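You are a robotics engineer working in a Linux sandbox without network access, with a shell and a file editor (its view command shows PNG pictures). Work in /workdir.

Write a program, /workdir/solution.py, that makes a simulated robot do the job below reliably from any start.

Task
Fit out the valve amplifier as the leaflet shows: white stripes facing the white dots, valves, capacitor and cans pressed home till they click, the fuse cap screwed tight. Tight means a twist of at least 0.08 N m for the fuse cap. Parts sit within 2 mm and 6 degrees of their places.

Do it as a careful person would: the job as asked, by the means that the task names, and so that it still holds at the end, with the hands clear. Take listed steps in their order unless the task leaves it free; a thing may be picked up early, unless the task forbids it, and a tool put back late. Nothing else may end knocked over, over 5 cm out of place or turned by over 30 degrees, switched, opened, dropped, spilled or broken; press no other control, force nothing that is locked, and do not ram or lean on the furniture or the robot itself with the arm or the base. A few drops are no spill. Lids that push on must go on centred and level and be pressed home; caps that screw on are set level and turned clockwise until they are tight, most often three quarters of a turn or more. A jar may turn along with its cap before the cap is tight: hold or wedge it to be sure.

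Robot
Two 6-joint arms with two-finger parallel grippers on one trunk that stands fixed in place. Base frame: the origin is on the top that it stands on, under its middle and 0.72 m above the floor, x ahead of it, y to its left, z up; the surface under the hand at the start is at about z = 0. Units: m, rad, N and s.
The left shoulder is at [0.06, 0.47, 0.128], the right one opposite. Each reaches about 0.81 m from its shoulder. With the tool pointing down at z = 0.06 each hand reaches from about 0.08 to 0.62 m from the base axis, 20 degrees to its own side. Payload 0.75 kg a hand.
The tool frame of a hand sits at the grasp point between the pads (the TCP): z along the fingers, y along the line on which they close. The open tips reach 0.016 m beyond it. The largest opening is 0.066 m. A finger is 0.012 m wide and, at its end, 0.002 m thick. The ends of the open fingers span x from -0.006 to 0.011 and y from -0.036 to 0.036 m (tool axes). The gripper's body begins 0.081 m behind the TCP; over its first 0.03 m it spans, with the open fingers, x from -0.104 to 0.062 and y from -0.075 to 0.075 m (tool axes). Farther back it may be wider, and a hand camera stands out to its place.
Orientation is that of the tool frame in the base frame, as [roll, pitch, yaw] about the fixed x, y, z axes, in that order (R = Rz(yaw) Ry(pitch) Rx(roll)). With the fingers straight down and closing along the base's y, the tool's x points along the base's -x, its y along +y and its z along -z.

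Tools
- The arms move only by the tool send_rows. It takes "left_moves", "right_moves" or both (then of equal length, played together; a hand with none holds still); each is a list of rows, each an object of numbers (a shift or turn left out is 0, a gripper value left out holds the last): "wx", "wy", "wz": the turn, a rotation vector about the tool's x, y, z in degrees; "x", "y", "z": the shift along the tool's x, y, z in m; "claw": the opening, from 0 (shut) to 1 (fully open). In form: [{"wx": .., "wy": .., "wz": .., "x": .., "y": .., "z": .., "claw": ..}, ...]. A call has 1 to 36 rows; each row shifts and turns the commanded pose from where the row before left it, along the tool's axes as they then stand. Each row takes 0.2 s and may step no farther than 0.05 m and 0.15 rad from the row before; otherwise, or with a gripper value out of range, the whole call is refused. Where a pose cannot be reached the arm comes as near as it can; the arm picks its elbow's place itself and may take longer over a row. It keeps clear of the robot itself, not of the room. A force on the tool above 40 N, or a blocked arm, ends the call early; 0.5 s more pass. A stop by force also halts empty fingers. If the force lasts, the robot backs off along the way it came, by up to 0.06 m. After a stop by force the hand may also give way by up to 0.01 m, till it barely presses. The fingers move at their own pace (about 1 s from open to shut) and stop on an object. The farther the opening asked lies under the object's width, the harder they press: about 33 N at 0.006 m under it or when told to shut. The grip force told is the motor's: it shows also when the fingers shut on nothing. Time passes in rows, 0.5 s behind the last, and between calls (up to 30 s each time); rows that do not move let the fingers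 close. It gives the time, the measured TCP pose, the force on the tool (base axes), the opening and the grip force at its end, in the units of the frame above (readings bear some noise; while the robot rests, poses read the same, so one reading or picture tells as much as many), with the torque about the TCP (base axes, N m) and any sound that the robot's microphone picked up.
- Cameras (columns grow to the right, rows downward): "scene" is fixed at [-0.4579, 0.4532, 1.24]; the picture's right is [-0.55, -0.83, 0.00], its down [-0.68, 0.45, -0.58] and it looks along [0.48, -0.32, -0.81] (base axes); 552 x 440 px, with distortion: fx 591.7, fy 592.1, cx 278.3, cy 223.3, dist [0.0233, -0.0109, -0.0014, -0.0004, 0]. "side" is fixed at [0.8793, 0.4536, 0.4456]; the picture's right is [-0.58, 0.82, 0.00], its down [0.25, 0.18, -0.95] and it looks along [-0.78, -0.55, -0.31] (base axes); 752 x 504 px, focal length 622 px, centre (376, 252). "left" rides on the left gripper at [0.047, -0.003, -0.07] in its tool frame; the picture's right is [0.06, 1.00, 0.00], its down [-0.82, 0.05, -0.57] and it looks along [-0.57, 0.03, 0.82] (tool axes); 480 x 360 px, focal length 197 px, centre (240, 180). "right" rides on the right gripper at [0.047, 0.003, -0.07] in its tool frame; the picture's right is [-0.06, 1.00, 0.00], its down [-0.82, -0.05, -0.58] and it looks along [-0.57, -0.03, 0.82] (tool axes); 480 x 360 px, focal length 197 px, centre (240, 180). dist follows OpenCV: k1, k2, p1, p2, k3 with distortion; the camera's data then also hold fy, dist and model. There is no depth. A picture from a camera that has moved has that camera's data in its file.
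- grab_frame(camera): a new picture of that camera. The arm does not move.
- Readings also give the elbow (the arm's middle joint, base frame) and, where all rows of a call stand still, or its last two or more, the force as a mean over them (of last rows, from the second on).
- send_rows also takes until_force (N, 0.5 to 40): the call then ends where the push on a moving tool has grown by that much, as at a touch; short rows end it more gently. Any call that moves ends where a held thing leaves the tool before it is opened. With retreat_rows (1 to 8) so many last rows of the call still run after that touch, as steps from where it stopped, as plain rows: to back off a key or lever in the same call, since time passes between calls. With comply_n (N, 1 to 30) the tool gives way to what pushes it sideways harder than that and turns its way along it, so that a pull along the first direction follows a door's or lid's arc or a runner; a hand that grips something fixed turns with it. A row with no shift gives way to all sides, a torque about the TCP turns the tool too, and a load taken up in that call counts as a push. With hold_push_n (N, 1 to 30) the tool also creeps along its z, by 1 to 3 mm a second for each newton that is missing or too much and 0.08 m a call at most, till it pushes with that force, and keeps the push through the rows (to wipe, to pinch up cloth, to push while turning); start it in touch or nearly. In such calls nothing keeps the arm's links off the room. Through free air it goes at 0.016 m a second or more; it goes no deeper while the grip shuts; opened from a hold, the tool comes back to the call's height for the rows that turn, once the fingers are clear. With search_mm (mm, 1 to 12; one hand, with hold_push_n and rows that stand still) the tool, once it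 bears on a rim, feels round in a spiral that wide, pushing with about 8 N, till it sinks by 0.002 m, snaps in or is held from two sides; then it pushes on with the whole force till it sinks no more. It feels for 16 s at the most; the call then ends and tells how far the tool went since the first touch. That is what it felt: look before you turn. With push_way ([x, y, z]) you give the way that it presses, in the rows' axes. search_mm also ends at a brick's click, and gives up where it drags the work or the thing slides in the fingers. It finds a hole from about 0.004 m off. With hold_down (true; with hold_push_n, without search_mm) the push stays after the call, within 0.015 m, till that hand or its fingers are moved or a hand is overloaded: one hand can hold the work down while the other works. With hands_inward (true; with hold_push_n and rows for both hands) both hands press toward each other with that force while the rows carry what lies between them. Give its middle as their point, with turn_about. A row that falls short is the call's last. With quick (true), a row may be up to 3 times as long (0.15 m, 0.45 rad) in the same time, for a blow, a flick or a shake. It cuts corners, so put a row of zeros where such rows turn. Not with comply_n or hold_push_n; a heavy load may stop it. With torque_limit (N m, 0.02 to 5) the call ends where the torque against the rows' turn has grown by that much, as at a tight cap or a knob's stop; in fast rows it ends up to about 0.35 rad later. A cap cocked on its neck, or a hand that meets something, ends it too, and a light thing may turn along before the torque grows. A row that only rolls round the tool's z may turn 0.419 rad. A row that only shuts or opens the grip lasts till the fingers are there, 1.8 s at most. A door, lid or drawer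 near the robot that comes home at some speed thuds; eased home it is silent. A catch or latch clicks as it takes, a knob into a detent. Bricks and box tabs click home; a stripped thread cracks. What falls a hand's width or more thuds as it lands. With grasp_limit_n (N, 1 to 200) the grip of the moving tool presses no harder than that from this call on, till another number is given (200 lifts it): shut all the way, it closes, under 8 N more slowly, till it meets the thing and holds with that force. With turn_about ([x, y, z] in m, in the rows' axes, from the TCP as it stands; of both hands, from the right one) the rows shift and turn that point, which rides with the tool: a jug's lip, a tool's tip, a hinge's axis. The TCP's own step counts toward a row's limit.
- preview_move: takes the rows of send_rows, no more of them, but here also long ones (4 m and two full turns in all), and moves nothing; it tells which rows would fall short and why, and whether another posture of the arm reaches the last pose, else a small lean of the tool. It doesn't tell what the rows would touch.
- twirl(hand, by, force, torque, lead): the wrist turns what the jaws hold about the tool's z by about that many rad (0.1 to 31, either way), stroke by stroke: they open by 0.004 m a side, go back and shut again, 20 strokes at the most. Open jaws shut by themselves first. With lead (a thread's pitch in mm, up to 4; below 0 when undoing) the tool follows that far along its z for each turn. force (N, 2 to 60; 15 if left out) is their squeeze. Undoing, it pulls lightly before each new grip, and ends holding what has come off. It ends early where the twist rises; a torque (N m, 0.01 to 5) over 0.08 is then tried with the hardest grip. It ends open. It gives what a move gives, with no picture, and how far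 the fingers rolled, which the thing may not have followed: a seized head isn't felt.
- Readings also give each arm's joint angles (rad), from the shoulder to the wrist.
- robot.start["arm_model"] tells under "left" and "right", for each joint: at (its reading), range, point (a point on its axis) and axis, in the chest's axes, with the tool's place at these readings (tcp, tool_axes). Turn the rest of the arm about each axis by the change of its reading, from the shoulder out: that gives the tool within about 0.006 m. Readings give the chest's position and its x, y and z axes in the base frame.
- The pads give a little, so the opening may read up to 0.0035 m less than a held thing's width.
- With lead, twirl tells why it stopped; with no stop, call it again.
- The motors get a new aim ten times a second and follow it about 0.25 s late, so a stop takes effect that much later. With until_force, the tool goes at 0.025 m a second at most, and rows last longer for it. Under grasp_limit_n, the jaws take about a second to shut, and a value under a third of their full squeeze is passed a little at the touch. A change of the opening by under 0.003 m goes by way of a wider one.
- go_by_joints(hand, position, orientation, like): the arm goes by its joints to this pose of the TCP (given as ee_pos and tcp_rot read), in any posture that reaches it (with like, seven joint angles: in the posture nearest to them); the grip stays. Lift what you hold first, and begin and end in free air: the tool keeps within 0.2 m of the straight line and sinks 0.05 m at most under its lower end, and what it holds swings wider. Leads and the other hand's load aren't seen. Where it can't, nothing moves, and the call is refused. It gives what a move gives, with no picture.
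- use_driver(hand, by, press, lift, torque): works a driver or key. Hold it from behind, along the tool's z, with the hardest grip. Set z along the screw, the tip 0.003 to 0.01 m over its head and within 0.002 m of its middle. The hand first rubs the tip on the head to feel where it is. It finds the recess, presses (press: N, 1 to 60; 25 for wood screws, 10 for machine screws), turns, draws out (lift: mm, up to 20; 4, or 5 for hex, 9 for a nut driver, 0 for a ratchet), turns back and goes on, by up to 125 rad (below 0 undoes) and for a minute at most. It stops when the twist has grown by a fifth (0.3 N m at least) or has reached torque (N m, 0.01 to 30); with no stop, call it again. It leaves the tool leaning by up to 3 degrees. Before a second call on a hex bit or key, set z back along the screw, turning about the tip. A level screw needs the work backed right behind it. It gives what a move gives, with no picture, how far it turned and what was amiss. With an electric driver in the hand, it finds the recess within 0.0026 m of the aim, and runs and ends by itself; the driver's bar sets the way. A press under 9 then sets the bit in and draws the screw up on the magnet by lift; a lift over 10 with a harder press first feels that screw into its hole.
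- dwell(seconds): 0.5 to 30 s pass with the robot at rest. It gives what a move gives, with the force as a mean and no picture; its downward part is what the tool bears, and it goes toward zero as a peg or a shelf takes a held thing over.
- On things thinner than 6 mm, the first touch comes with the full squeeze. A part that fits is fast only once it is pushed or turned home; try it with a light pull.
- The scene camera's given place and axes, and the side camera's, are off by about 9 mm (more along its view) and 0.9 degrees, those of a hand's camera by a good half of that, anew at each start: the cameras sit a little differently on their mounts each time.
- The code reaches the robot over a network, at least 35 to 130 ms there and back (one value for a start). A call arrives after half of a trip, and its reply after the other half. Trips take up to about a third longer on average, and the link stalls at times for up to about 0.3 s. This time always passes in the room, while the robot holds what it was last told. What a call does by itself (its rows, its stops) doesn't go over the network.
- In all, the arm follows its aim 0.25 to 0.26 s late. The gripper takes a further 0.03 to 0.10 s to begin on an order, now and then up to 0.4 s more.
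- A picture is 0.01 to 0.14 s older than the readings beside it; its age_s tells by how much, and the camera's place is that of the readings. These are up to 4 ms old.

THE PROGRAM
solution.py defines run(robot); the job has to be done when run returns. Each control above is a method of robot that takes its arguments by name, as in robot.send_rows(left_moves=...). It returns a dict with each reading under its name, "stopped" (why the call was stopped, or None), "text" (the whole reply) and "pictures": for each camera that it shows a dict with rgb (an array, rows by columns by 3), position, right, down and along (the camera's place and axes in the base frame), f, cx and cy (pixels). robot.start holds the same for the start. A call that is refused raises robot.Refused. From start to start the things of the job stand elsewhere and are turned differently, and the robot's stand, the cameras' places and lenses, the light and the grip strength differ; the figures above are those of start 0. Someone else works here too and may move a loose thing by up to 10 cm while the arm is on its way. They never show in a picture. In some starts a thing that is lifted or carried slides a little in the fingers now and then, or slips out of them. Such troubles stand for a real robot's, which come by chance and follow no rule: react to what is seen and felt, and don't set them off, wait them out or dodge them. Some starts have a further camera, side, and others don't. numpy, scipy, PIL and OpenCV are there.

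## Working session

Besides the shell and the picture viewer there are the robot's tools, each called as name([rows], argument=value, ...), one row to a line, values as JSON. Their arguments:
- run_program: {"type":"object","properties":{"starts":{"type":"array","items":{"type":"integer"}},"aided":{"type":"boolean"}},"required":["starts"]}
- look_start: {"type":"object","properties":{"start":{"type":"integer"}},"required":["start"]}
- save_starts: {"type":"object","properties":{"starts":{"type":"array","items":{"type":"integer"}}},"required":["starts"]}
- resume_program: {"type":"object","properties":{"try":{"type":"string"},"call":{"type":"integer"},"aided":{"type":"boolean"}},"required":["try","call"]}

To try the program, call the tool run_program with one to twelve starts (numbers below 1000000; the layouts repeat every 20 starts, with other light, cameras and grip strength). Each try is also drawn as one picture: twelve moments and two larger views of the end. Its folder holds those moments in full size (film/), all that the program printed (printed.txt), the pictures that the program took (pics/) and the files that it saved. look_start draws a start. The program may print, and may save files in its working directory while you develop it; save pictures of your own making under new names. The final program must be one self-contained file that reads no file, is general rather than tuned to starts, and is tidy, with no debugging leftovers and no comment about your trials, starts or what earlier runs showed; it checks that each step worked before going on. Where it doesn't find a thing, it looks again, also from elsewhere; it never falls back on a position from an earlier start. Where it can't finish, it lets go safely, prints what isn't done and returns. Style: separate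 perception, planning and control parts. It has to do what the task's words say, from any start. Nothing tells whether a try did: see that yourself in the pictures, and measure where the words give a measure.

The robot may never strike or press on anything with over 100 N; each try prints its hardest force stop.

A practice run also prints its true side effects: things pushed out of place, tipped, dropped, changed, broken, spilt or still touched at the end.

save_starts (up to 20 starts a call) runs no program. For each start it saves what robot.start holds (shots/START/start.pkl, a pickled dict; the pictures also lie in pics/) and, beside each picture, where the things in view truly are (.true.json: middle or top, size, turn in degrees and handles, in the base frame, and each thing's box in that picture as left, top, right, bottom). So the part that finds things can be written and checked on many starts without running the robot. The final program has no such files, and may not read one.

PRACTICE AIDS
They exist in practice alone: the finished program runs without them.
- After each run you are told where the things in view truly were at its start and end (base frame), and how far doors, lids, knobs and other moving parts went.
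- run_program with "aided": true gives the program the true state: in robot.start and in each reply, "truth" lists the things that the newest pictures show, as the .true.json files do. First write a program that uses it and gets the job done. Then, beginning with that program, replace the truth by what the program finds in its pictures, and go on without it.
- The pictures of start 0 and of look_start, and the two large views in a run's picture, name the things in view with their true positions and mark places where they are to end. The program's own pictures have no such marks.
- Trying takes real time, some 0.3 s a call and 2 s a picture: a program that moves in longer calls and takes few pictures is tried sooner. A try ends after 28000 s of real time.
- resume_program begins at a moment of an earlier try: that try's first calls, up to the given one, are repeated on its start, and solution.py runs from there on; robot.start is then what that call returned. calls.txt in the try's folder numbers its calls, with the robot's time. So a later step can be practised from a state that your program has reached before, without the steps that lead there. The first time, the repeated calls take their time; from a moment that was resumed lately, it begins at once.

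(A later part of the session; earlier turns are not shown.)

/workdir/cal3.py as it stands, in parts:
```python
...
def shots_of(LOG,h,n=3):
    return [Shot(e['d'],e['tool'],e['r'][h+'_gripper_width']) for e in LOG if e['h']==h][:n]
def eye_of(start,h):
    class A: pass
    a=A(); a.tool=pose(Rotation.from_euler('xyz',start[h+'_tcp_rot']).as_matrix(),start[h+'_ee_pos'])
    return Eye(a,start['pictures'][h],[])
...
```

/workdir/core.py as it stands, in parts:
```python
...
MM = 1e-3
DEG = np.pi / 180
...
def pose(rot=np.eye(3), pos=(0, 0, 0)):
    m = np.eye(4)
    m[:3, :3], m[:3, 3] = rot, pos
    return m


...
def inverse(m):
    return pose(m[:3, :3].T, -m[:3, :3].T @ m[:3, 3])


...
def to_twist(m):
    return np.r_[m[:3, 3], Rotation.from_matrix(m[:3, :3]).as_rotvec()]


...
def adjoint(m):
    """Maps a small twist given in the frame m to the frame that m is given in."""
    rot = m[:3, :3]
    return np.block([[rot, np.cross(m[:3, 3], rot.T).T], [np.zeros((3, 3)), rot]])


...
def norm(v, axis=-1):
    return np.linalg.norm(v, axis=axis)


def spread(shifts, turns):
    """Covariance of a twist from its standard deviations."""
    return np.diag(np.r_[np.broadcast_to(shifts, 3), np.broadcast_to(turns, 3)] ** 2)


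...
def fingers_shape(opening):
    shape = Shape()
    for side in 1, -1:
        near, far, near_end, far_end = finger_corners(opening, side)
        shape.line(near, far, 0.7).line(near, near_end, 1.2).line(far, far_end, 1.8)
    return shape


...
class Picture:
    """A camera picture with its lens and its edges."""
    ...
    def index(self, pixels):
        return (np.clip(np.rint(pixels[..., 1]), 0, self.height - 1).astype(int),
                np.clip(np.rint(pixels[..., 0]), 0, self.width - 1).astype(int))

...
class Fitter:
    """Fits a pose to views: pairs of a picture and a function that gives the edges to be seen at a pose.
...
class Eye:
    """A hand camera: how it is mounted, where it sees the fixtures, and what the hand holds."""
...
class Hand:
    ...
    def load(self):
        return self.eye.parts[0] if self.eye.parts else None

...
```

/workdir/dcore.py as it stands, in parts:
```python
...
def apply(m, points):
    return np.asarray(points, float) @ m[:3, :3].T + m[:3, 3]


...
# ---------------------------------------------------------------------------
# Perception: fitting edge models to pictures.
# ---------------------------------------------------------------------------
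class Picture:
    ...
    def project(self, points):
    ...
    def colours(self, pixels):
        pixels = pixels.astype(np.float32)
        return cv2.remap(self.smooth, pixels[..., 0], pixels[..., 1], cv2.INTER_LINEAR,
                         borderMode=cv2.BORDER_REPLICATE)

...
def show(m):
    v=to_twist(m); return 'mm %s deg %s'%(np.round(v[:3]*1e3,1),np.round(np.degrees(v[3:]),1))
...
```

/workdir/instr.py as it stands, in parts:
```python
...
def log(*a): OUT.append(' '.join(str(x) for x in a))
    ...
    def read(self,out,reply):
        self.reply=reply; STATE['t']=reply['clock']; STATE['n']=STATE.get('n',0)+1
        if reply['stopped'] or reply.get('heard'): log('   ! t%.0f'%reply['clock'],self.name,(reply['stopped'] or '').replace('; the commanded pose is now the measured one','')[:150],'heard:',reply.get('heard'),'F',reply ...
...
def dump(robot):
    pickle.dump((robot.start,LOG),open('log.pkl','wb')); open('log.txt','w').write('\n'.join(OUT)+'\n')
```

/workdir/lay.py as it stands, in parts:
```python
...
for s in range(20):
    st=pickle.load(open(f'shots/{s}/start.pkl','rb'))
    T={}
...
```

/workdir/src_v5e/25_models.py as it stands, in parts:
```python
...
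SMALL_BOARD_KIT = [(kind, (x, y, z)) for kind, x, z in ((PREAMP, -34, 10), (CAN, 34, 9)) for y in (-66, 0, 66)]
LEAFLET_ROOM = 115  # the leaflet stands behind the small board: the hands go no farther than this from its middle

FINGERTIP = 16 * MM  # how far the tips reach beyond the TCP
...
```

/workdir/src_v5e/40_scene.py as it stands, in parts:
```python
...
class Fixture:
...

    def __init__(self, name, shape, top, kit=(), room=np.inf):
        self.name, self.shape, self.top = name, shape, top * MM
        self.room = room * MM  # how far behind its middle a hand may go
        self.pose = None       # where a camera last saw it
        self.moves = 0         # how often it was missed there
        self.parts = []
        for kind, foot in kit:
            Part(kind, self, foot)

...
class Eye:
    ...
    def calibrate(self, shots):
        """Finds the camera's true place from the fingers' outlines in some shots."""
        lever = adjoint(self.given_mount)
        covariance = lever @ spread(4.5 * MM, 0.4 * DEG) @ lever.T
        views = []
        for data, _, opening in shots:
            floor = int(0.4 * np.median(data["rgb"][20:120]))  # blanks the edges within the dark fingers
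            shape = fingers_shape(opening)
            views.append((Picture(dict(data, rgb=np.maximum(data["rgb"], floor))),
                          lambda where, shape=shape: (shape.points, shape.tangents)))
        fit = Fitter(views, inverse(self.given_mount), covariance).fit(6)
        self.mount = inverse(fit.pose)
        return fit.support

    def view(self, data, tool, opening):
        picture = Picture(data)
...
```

View /workdir/v/a.png

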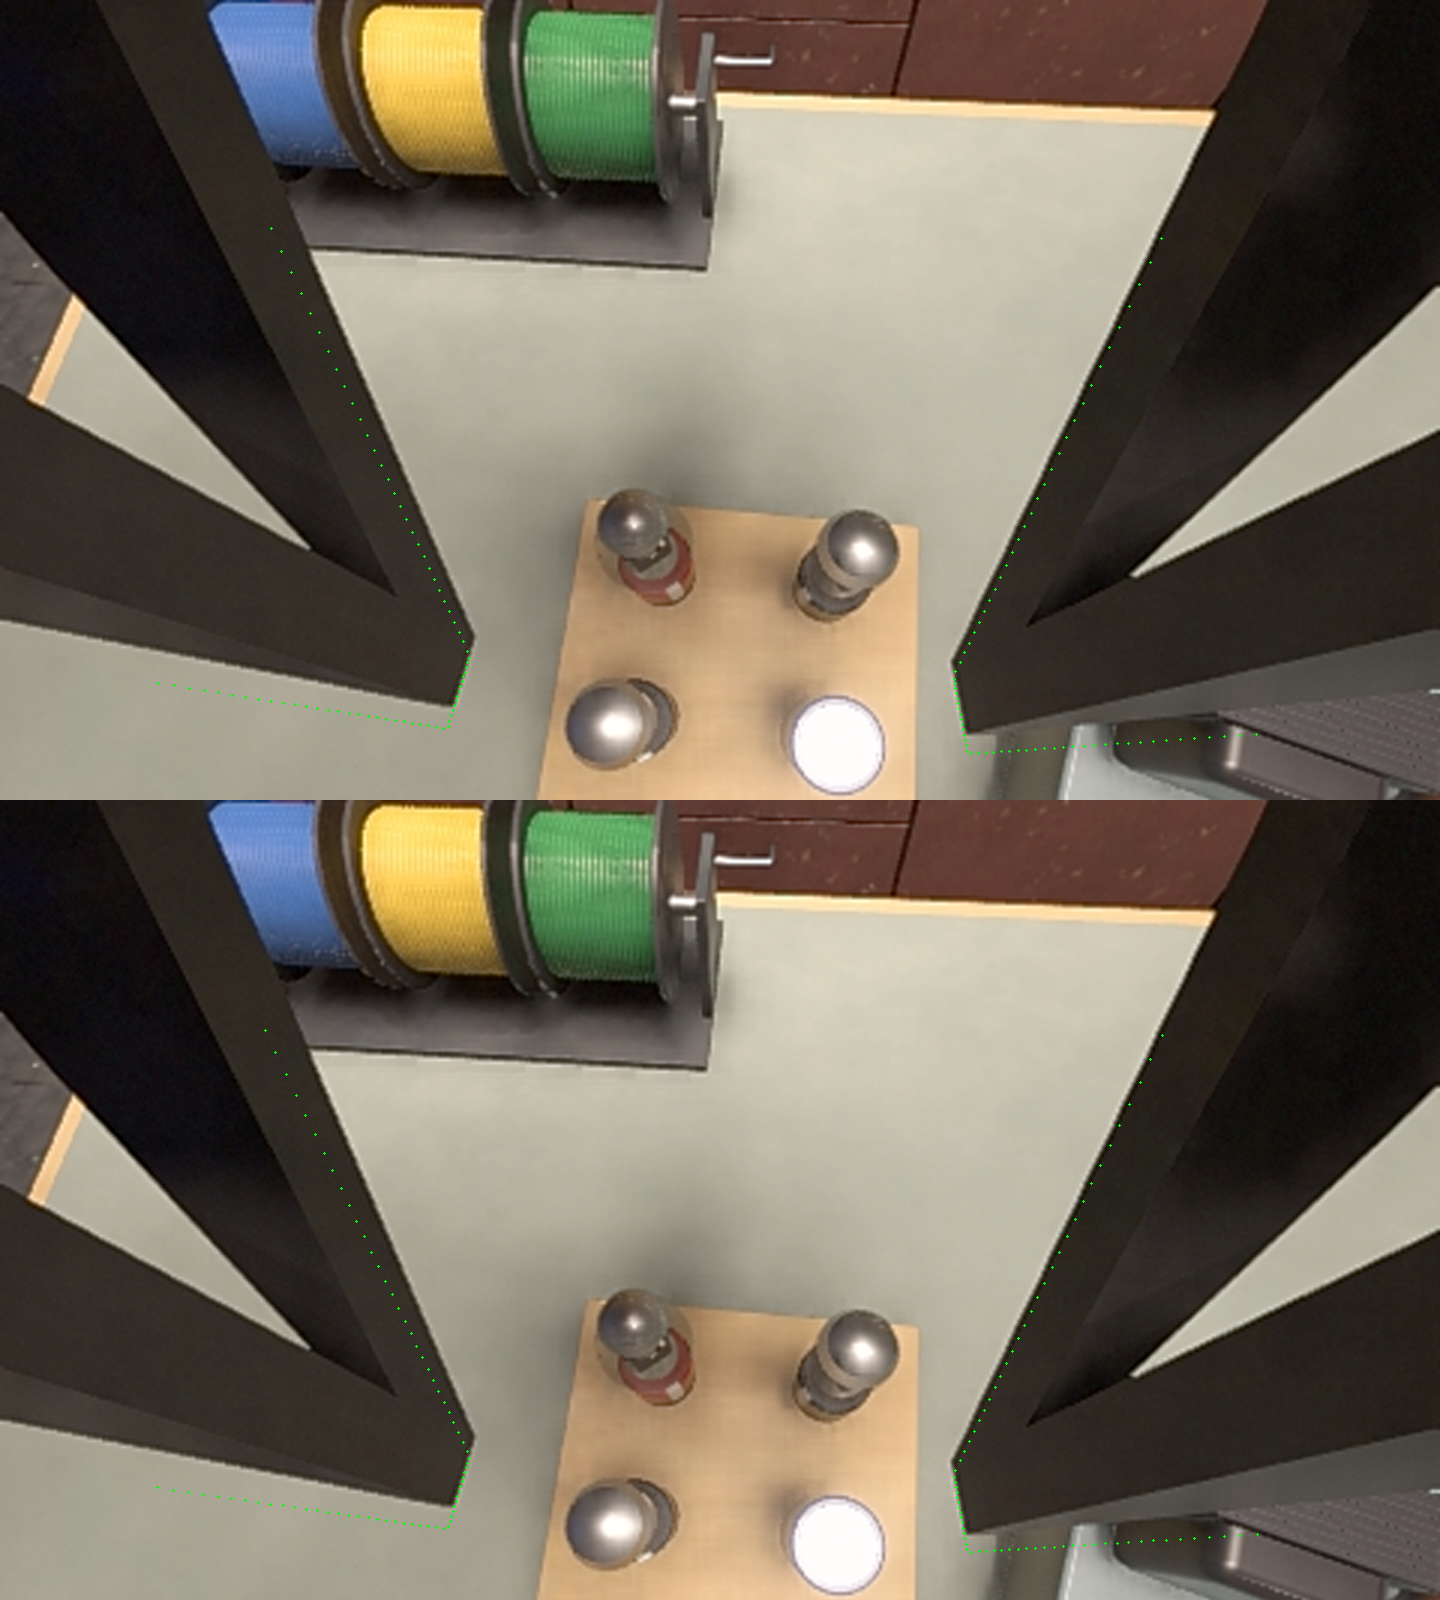

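```bash
cd /workdir; cat > cal4.py <<'E'
import sys,glob,os
from cal3 import *
def cal2(eye,shots,rounds=3,cov=(4.5,4.5,7),verbose=False):
    views = []
    for data, _, opening in shots:
        floor = int(0.4 * np.median(data["rgb"][20:120]))
        shape = fingers_shape(opening)
        views.append((Picture(dict(data, rgb=np.maximum(data["rgb"], floor))), lambda where, shape=shape: (shape.points, shape.tangents)))
    mount=eye.given_mount; out=[]
    for _ in range(rounds):
        guess=pose(eye.given_mount[:3,:3],mount[:3,3])
        lever = adjoint(guess)
        fit = Fitter(views, inverse(guess), lever @ spread(np.array(cov)*MM, 0.4*DEG) @ lever.T).fit(6)
        mount=inverse(fit.pose); out.append((fit.support,to_twist(inverse(eye.given_mount)@mount)))
        if verbose: print('  %.2f'%fit.support,show(inverse(eye.given_mount)@mount))
    eye.mount=mount
    return out
if __name__=='__main__':
    start,LOG=load(sys.argv[1]); h=sys.argv[2]
    eye=eye_of(start,h); S=shots_of(LOG,h)
    cal2(eye,S,4,verbose=True)
E
python3 cal4.py 043_start19 left; grep -h calib runs/*/log.txt | grep -v "calib 0.[23]" | python3 -c "
import sys,re,numpy as np
A=np.array([[float(x) for x in re.findall(r'-?\d+\.\d*',l)] for l in sys.stdin]); A=A[np.unique(np.round(A[:,1:4]),axis=0,return_index=True)[1]]
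print(len(A),A.std(0),A.min(0),A.max(0)); print(np.sort(A[:,0])[:15])"; ls runs/*/log.pkl | wc -l; ls -d runs/*start19*; ls shots | wc -l
```

```text
  0.25 mm [-2.8  7.9 17. ] deg [-0.1  0.4  1. ]
  0.87 mm [-1.6  6.  15.6] deg [-0.2 -0.1  0.3]
  0.87 mm [-1.6  6.  15.6] deg [-0.2 -0.1  0.3]
  0.87 mm [-1.6  6.  15.6] deg [-0.2 -0.1  0.3]
186 [0.04098231 3.06366636 3.01468009 6.18151284 0.27208338 0.34872379
 0.32304134] [  0.73  -9.2   -9.7  -18.2   -0.7   -0.9   -0.8 ] [ 0.97  9.8   8.9  13.7   0.7   0.7   1.  ]
[0.73 0.76 0.76 0.79 0.8  0.8  0.82 0.84 0.84 0.84 0.85 0.86 0.87 0.87
 0.87]
153
runs/022_start193697
runs/043_start19
20
```

```bash
cd /workdir; cat > cal5.py <<'E'
from cal4 import *
import pickle
D={}
for f in sorted(glob.glob('runs/*/log.pkl')):
    run=f.split('/')[1]; st=run.split('start')[1]
    if st in D: continue
    try:
        start,LOG=pickle.load(open(f,'rb'))
        if start['clock']>0 or 'tool' not in LOG[0]: continue
        D[st]={}
        for h in 'left','right':
            L=[e for e in LOG if e['h']==h][:3]
            for e in L:
                if e['d']['rgb'].ndim<3: e['d']['rgb']=cv2.imdecode(e['d']['rgb'],1)
            D[st][h]=(eye_of(start,h).given_mount,[tuple(s) for s in shots_of(L,h)])
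    except Exception as e: print(run,repr(e))
pickle.dump(D,open('calset.pkl','wb')); print(len(D))
E
python3 cal5.py; cat > cal6.py <<'E'
from cal4 import *
D=pickle.load(open('calset.pkl','rb')); R=[]
for st,d in D.items():
    for h,(gm,S) in d.items():
        if len(S)<3: continue
        eye=Eye.__new__(Eye); eye.given_mount=gm
        s0=cal(eye,S,4.5,.4); t0=to_twist(inverse(gm)@eye.mount)
        o=cal2(eye,S,3)
        R.append([s0,o[0][0],o[1][0],o[2][0],norm(t0[:3]-o[2][1][:3])*1e3,norm(o[1][1][:3]-o[2][1][:3])*1e3,norm(t0[3:]-o[2][1][3:])/DEG])
        if R[-1][4]>0.4 or min(R[-1][:4])<0.8: print(st,h,np.round(R[-1],2),np.round(o[2][1][:3]*1e3,1))
R=np.array(R); print(len(R),R.mean(0).round(3),R.min(0).round(2),R.max(0).round(2))
E
python3 cal6.py
```

```text
003_start0 ValueError('too many values to unpack (expected 2)')
004_start1 ValueError('too many values to unpack (expected 2)')
015_start1213 IndexError('list index out of range')
015_start52714 IndexError('list index out of range')
015_start8 IndexError('list index out of range')
015_start9015 IndexError('list index out of range')
82
428578 left [0.79 0.79 0.79 0.79 0.01 0.   0.01] [-0.3 -2.5  1.6]
946338 left [0.73 0.73 0.73 0.72 0.01 0.01 0.01] [1.3 1.7 2.6]
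6 left [0.8  0.8  0.8  0.8  0.02 0.   0.01] [3.9 0.8 8.1]
18 left [0.76 0.76 0.76 0.76 0.01 0.   0.01] [ 1.4 -1.9 -4.5]
19 left [0.24 0.25 0.87 0.87 2.67 0.01 0.82] [-1.6  6.  15.6]
164 [0.92  0.92  0.924 0.924 0.035 0.002 0.015] [0.24 0.25 0.73 0.72 0.   0.   0.  ] [0.97 0.97 0.97 0.97 2.67 0.01 0.82]
```

```bash
cd /workdir; cat > cal7.py <<'E'
from cal4 import *
D=pickle.load(open('calset.pkl','rb')); R=[]; rng=np.random.default_rng(1)
for st,d in D.items():
    for h,(gm,S) in d.items():
        if len(S)<3: continue
        eye=Eye.__new__(Eye); eye.given_mount=gm
        cal2(eye,S,2); true=eye.mount
        v=rng.normal(0,1,3); v*=rng.uniform(3,4.5)/norm(v); off=v*(3.1,3.1,6.2)*MM
        eye.given_mount=pose(gm[:3,:3],true[:3,3]-gm[:3,:3]@off)
        o=cal2(eye,S,4); R.append([x[0] for x in o]+[norm((inverse(true)@eye.mount)[:3,3])*1e3])
        if R[-1][1]<0.7 or R[-1][-1]>0.3: print(st,h,np.round(off*1e3),np.round(R[-1],2))
R=np.array(R); print(len(R),(R[:,:4]>0.7).mean(0))
E
python3 cal7.py
```

```text
164 [0.92682927 1.         1.         1.        ]
```

```bash
cd /workdir; python3 - <<'E'
p='src/40_scene.py'; s=open(p).read()
old=s[s.index('        lever = adjoint(self.given_mount)\n'):s.index('        return fit.support\n\n    def view')]
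new='''        views = []
        for data, _, opening in shots:
            floor = int(0.4 * np.median(data["rgb"][20:120]))  # blanks the edges within the dark fingers
            shape = fingers_shape(opening)
            views.append((Picture(dict(data, rgb=np.maximum(data["rgb"], floor))),
                          lambda where, shape=shape: (shape.points, shape.tangents)))
        self.mount, covariance = self.given_mount, spread([4.5 * MM, 4.5 * MM, 7 * MM], 0.4 * DEG)
        for _ in range(3):  # a search is exact only near its guess
            guess = pose(self.given_mount[:3, :3], self.mount[:3, 3])
            fit = Fitter(views, inverse(guess), adjoint(guess) @ covariance @ adjoint(guess).T).fit(6)
            self.mount = inverse(fit.pose)
'''
open(p,'w').write(s.replace(old,new))
E
./build.sh instr.py tail.py; python3 ij.py 043_start9 | cut -c1-220 | head -90; cat inj6.py w.py
```

```text
##### 043_start9
INJECT rectifier [0.328 0.263 0.129]
   ! t84 left  heard: thud F [-0.1, 0.2, -1.9] Tz 0.01 w 44.2 p [0.3288, 0.2639, 0.2018]
TROUBLE t88 slipped
== t89 left search rectifier
        T rectifier valve [0.308, 0.376, 0.018] yaw -50.0 tilt 87 (141 mm)
  [13] spot rectifier ext 33
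  [14] spot rectifier ext 220
        sighting ev 42 sup 0.61 [0.547 0.303 0.015] large board fallen [0.04 1.   0.01]
        sighting ev 32 sup 0.66 [0.31  0.375 0.016] large board fallen [0.79 0.6  0.13]
        sighting ev 26 sup 0.54 [0.544 0.282 0.018] large board fallen [1.   0.04 0.07]
        sighting ev 17 sup 0.51 [0.542 0.27  0.046] large board upright [-0. -0.  1.]
  [15] spot rectifier ext 33
        sighting ev 31 sup 0.55 [0.545 0.302 0.018] large board fallen [ 1.   -0.02  0.04]
        sighting ev 31 sup 0.53 [0.587 0.308 0.014] large board fallen [ 0.29 -0.96  0.04]
        sighting ev 27 sup 0.51 [0.565 0.299 0.019] large board fallen [ 0.23 -0.97 -0.  ]
        sighting ev 21 sup 0.49 [0.585 0.311 0.017] large board fallen [-0.98 -0.16 -0.08]
== t120 left gather rectifier
   ! t128 left stopped in row 4 (left hand): the force on the tool passed its limit at 47 N (the readings are from after the stop) heard: None F [-3.3
TROUBLE t128 stopped in row 4 (left hand): the force on the tool passed its limit at 47 N (the readings are from after the stop); the commanded pose i
== t130 left search rectifier
  [17] spot rectifier ext 33
  [18] spot rectifier ext 220
        sighting ev 42 sup 0.61 [0.566 0.301 0.019] large board fallen [0.04 1.   0.04]
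        sighting ev 40 sup 0.65 [0.635 0.273 0.02 ] large board fallen [1.   0.03 0.  ]
        sighting ev 37 sup 0.58 [0.65  0.353 0.018] large board fallen [ 0.11 -0.99 -0.02]
        sighting ev 37 sup 0.59 [0.651 0.294 0.02 ] large board fallen [ 0.04  1.   -0.07]
  [19] spot rectifier ext 33
        sighting ev 39 sup 0.58 [0.58  0.319 0.017] large board fallen [-0.14  0.99 -0.02]
        sighting ev 27 sup 0.52 [0.597 0.308 0.02 ] large board fallen [0.02 1.   0.08]
        sighting ev 27 sup 0.54 [0.596 0.322 0.016] large board fallen [-0.05  1.   -0.05]
        sighting ev 23 sup 0.49 [0.602 0.315 0.019] large board fallen [ 0.15 -0.99 -0.04]
== t151 left gather rectifier
   ! t160 left stopped in row 4 (left hand): the force on the tool passed its limit at 46 N (the readings are from after the stop) heard: None F [0.9,
TROUBLE t160 stopped in row 4 (left hand): the force on the tool passed its limit at 46 N (the readings are from after the stop); the commanded pose i
== t162 left search rectifier
  [21] spot rectifier ext 33
  [22] spot rectifier ext 220
        sighting ev 39 sup 0.58 [0.608 0.301 0.016] large board fallen [0.04 1.   0.02]
        sighting ev 37 sup 0.57 [0.57  0.304 0.028] large board fallen [-0.14  0.98  0.1 ]
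        sighting ev 36 sup 0.62 [0.598 0.28  0.009] large board fallen [-0.92  0.02  0.39]
        sighting ev 36 sup 0.56 [0.578 0.303 0.02 ] large board fallen [-0.04  1.    0.02]
  [23] spot rectifier ext 33
        sighting ev 33 sup 0.56 [0.593 0.325 0.017] large board fallen [ 0.16 -0.98  0.12]
        sighting ev 26 sup 0.50 [0.592 0.308 0.022] large board fallen [ 0.2  -0.98 -0.03]
        sighting ev 25 sup 0.51 [0.585 0.324 0.019] large board fallen [-0.07  1.   -0.05]
        sighting ev 21 sup 0.50 [0.585 0.32  0.017] large board fallen [-0.02  1.   -0.04]
== t184 left gather rectifier
   ! t192 left stopped in row 3 (left hand): the force on the tool passed its limit at 54 N (the readings are from after the stop) heard: None F [-4.6
TROUBLE t192 stopped in row 3 (left hand): the force on the tool passed its limit at 54 N (the readings are from after the stop); the commanded pose i
== t194 left search rectifier
  [25] spot rectifier ext 33
  [26] spot rectifier ext 220
        sighting ev 63 sup 0.72 [0.65  0.331 0.022] large board fallen [-0.06 -1.    0.03]
        sighting ev 57 sup 0.69 [0.651 0.382 0.022] large board fallen [ 0.02  1.   -0.01]
        sighting ev 48 sup 0.66 [0.605 0.285 0.021] large board fallen [ 0.12  0.99 -0.03]
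        sighting ev 47 sup 0.65 [0.607 0.334 0.019] large board fallen [ 0.07 -1.    0.03]
  [27] spot rectifier ext 33
  [28] spot rectifier ext 33
  [29] spot rectifier ext 33
        sighting ev 43 sup 0.61 [0.593 0.298 0.02 ] large board fallen [ 0.    1.   -0.02]
        sighting ev 31 sup 0.55 [0.589 0.321 0.018] large board fallen [-0.02  1.   -0.03]
        sighting ev 21 sup 0.49 [0.595 0.295 0.022] large board fallen [-0.99 -0.06  0.11]
        sighting ev 20 sup 0.48 [0.591 0.3   0.021] large board fallen [ 0.16 -0.99  0.03]
== t226 left gather rectifier
   ! t236 left stopped in row 3 (left hand): the force on the tool passed its limit at 42 N (the readings are from after the stop) heard: None F [5.5,
TROUBLE t236 stopped in row 3 (left hand): the force on the tool passed its limit at 42 N (the readings are from after the stop); the commanded pose i
== t239 left search rectifier
  [31] spot rectifier ext 33
  [32] spot rectifier ext 220
        sighting ev 56 sup 0.68 [0.581 0.311 0.017] large board fallen [-0.12  0.99  0.04]
        sighting ev 55 sup 0.69 [0.57  0.31  0.016] large board fallen [-0.12  0.99  0.03]
        sighting ev 44 sup 0.63 [0.63  0.312 0.019] large board fallen [0.01 1.   0.03]
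        sighting ev 27 sup 0.55 [0.574 0.281 0.017] large board fallen [-1.    0.01 -0.02]
  [33] spot rectifier ext 33
        sighting ev 49 sup 0.64 [0.588 0.321 0.014] large board fallen [-0.04  1.   -0.04]
        sighting ev 28 sup 0.53 [0.567 0.332 0.011] large board fallen [ 1.    0.02 -0.01]
        sighting ev 28 sup 0.52 [0.573 0.328 0.017] large board fallen [-0.13  0.99  0.02]
        sighting ev 24 sup 0.50 [0.592 0.312 0.02 ] large board fallen [ 0.15 -0.99 -0.  ]
== t264 left gather rectifier
   ! t272 left stopped in row 3 (left hand): the force on the tool passed its limit at 50 N (the readings are from after the stop) heard: None F [-5.9
TROUBLE t272 stopped in row 3 (left hand): the force on the tool passed its limit at 50 N (the readings are from after the stop); the commanded pose i
== t275 left search rectifier
  [35] spot rectifier ext 33
  [36] spot rectifier ext 220
        sighting ev 58 sup 0.69 [0.566 0.303 0.019] large board fallen [-0.01  1.    0.03]
        sighting ev 37 sup 0.62 [0.628 0.28  0.019] large board fallen [1.   0.01 0.05]
        sighting ev 35 sup 0.65 [0.601 0.28  0.019] large board fallen [ 0.96 -0.01 -0.29]
        sighting ev 27 sup 0.54 [0.607 0.28  0.013] large board fallen [-1.    0.06 -0.03]
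  [37] spot rectifier ext 33
def run(robot):
    instrument(robot)
    try:
        job=Job(robot); rng=np.random.default_rng(int(abs(robot.start['left_ee_pos'][0])*1e4)+SEED)
        seats={s.label:s for s in job.seats}; done=set()
        ca=Hand.carry
        def carry(s,seat):
            if seat.kind.name not in done and seat.hold:
                done.add(seat.kind.name); p=s.load
                a,b=route(s.eye,s.arm.tool,s.seating(seat,0.04))[:2]
                u=rng.uniform(0.02,0.45); b=shift(*(b-a)[:3,3]*u)@a
                s.arm.move(a,b); log('INJECT',p.kind.name,np.round(s.eye.where(p)[:3,3],3))
                s.arm.send([{'claw':(p.kind.width+6*MM)/OPENING}]); s.arm.move(shift(z=0.03)@s.arm.tool); s.arm.grip(0)
                raise Trouble('slipped')
            return ca(s,seat)
        Hand.carry=carry
        for n in WHICH:
            job.seats=[seats[n]]; job.work(); print(n,'undone' if job.undone() else 'ok','t%.0f'%STATE['t'])
            if job.active.load: job.withdraw()
        job.withdraw()
    finally:
        robot.grab_frame(camera='scene'); dump(robot)
SEED=5; WHICH=['rectifier','middle output valve','right output valve']
```

run_program(starts=[19])

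```text
start 19: the program ran to its end; ended at 688 s after 580 calls; force stops 0; side effects: none; picture: runs/044_start19/film.png
truly, at the start (base frame, m): amplifier chassis middle [0.21, 0.0, 0.058], turned -105.0 degrees; ceramic fuse middle [0.188, 0.241, 0.025], turned -91.0 degrees; rectifier valve middle [0.324, 0.319, 0.059], turned -51.0 degrees; output valve middle [0.324, 0.239, 0.056], turned -146.0 degrees; output valve middle [0.256, 0.32, 0.056], turned -66.0 degrees; smoothing capacitor middle [0.256, 0.24, 0.038], turned -91.0 degrees; fuse cap middle [0.188, 0.321, 0.022], turned -91.0 degrees; preamp valve middle [0.194, -0.236, 0.037], turned -90.0 degrees; preamp valve middle [0.26, -0.236, 0.037], turned -90.0 degrees; preamp valve middle [0.326, -0.236, 0.037], turned -90.0 degrees; screening can middle [0.194, -0.304, 0.041], turned -90.0 degrees; screening can middle [0.26, -0.304, 0.041], turned -90.0 degrees; screening can middle [0.326, -0.304, 0.041], turned -90.0 degrees; small valve board middle [0.26, -0.27, 0.009], turned -90.0 degrees; large valve board middle [0.256, 0.28, 0.012], turned -91.0 degrees; amplifier leaflet middle [0.503, -0.401, 0.133], turned -95.0 degrees
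truly, at the end (base frame, m): amplifier chassis middle [0.21, 0.0, 0.058], turned -105.0 degrees; ceramic fuse middle [0.206, 0.131, 0.072], turned -105.0 degrees; rectifier valve middle [0.263, 0.043, 0.106], turned -106.0 degrees; output valve middle [0.248, -0.011, 0.103], turned -106.0 degrees; output valve middle [0.233, -0.065, 0.103], turned -105.0 degrees; smoothing capacitor middle [0.19, 0.071, 0.085], turned -109.0 degrees; fuse cap middle [0.207, 0.131, 0.08], turned -102.0 degrees; preamp valve middle [0.173, 0.01, 0.086], turned -105.0 degrees; preamp valve middle [0.158, -0.044, 0.086], turned -106.0 degrees; preamp valve middle [0.143, -0.098, 0.086], turned -105.0 degrees; screening can middle [0.173, 0.01, 0.088], turned -106.0 degrees; screening can middle [0.158, -0.044, 0.088], turned -105.0 degrees; screening can middle [0.143, -0.098, 0.088], turned -105.0 degrees; small valve board middle [0.258, -0.273, 0.009], turned -89.0 degrees; large valve board middle [0.255, 0.282, 0.012], turned -90.0 degrees; amplifier leaflet middle [0.503, -0.401, 0.133], turned -95.0 degrees
The amplifier is fitted out.
```

```bash
cd /workdir; cat > top.py <<'E'
from dcore import *
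ims=[]
for s in range(20):
    st=pickle.load(open(f'shots/{s}/start.pkl','rb')); p=Picture(st['pictures']['scene'])
    X,Y=np.meshgrid(np.arange(0.8,-0.1,-0.004),np.arange(0.75,-0.75,-0.004),indexing='ij')
    u=p.project(apply(inverse(p.given_pose),np.dstack([X,Y,0*X])))
    im=p.colours(u).astype(np.uint8)[...,::-1].copy()
    for x in (0.4,0.5): im[int((0.8-x)/0.004),::3]=(0,255,0)
    cv2.putText(im,str(s),(3,14),0,0.5,(0,255,255),1); ims.append(im)
cv2.imwrite('v/a.png',np.vstack([np.hstack(ims[i:i+5]) for i in range(0,20,5)]))
E
python3 top.py
```

```text
(no output)
```

View /workdir/v/a.png

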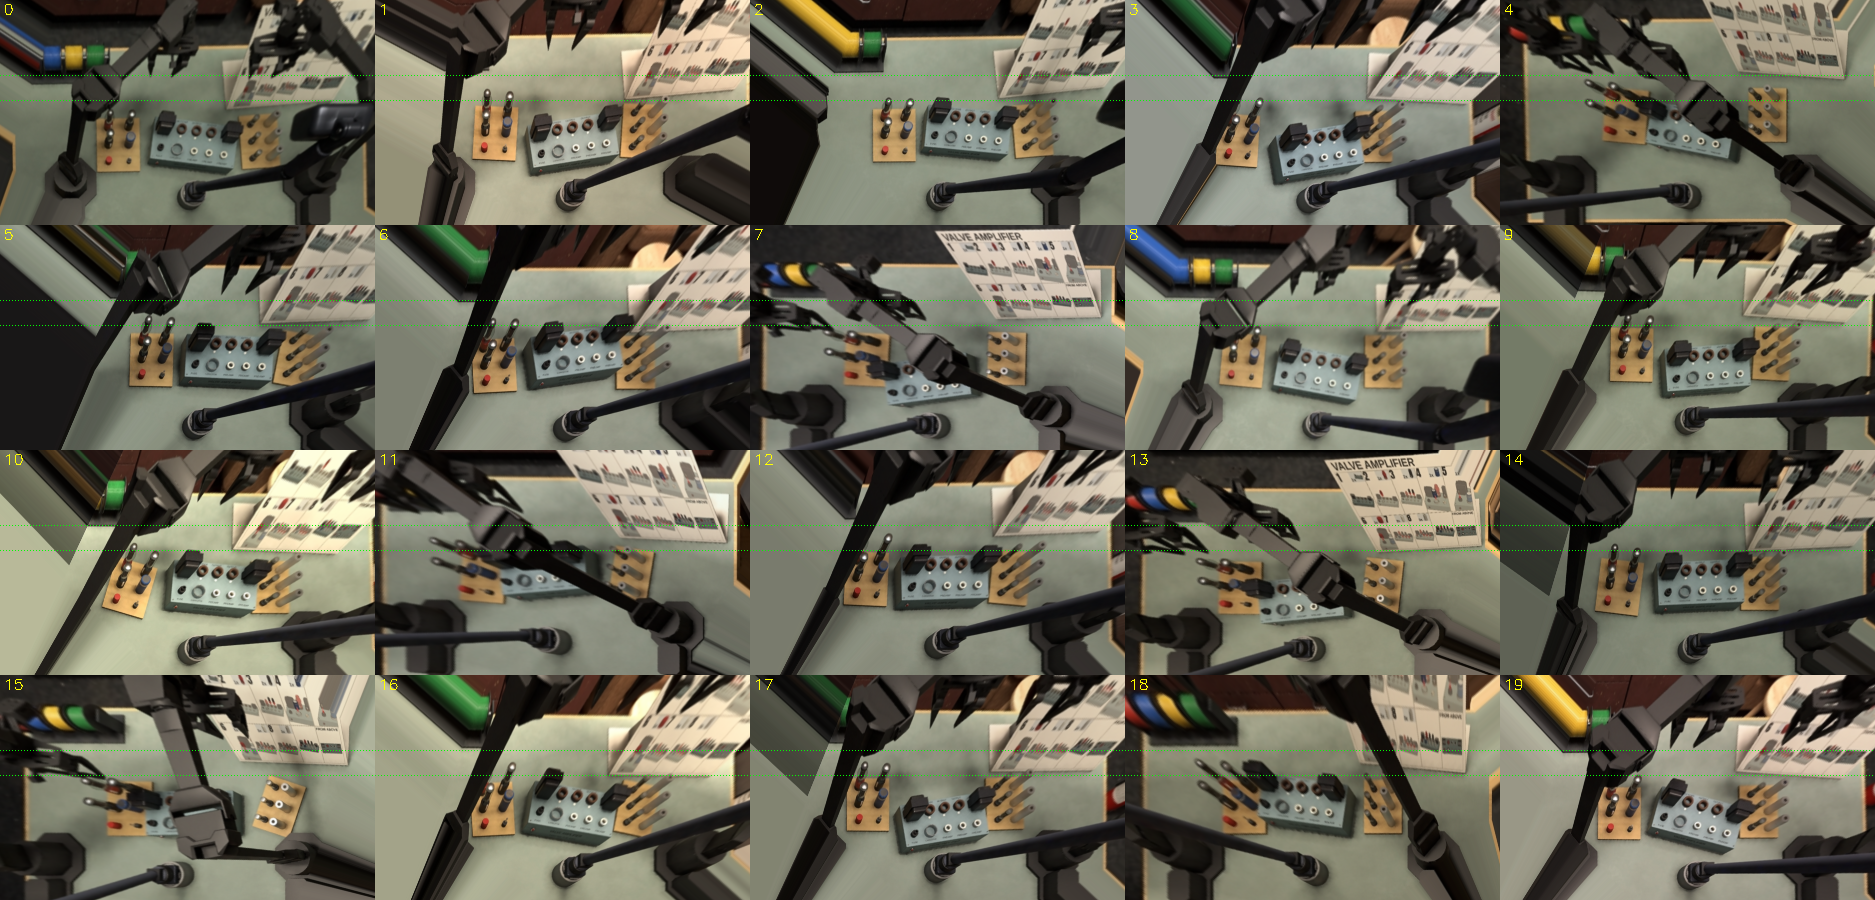

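```bash
cd /workdir; python3 - <<'E'
import re
p='src/25_models.py'; s=open(p).read()
s=s.replace("LEAFLET_ROOM = 115  # the leaflet stands behind the small board: the hands go no farther than this from its middle\n",
"""ROOM = 220          # the hands go no farther than this behind a fixture's middle: other things stand there
LEAFLET_ROOM = 115  # the same for the small board, which has the leaflet right behind it
""")
open(p,'w').write(s)
p='src/40_scene.py'; s=open(p).read()
s=s.replace("kit=(), room=np.inf):","kit=(), room=ROOM):")
open(p,'w').write(s)
E
./build.sh instr.py tail.py; cp -r src src_v5f; cat sm.py
```

```text
# summary of a run's log: worst supports, big corrections, troubles
import re,sys
for run in sys.argv[1:]:
    L=open(f'runs/{run}/log.txt').read().split('\n'); print('#####',run); head=None; shown=None
    for i,l in enumerate(L):
        if l.startswith('=='): head=l
        flag=l.startswith('TROUBLE') or ('!' in l[:5] and 'heard: snap ' not in l and 'torque grew' not in l)
        m=re.search(r'([\d.]+)/(\d+) mm \[(.*?)\] deg \[(.*?)\]',l)
        if m and head:
            s=float(m[1]); d=[abs(float(x)) for x in m[3].split()]; r=[abs(float(x)) for x in m[4].split()]
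            if 'held' in l: flag=s<0.55 or max(d[0],d[2])>2.8 or d[1]>3.5 or max(r)>3.5
            elif 'stands' in l: flag=s<0.48 or max(d)>2 and "let_go" not in head
            else: flag=s<0.52 or max(d)>25 or max(r)>3
        m=re.search(r'stripe (\S+) \((\S+)\)',l)
        if m and head and 'pick' not in head: flag=abs(float(m[1]))>4 and float(m[2])>0.12
        m=re.search(r'  T (.*) \[.*tilt (\d+) \((\d+) mm',l)
        if m: flag=int(m[2])>4 or (('board' in m[1] or 'chassis' in m[1] or 'leaflet' in m[1]) and int(m[3])>4) or (head is None or 'pick' in head) and int(m[3])>4
        if flag:
            if shown!=head: print(head); shown=head
            print(l[:190])
```

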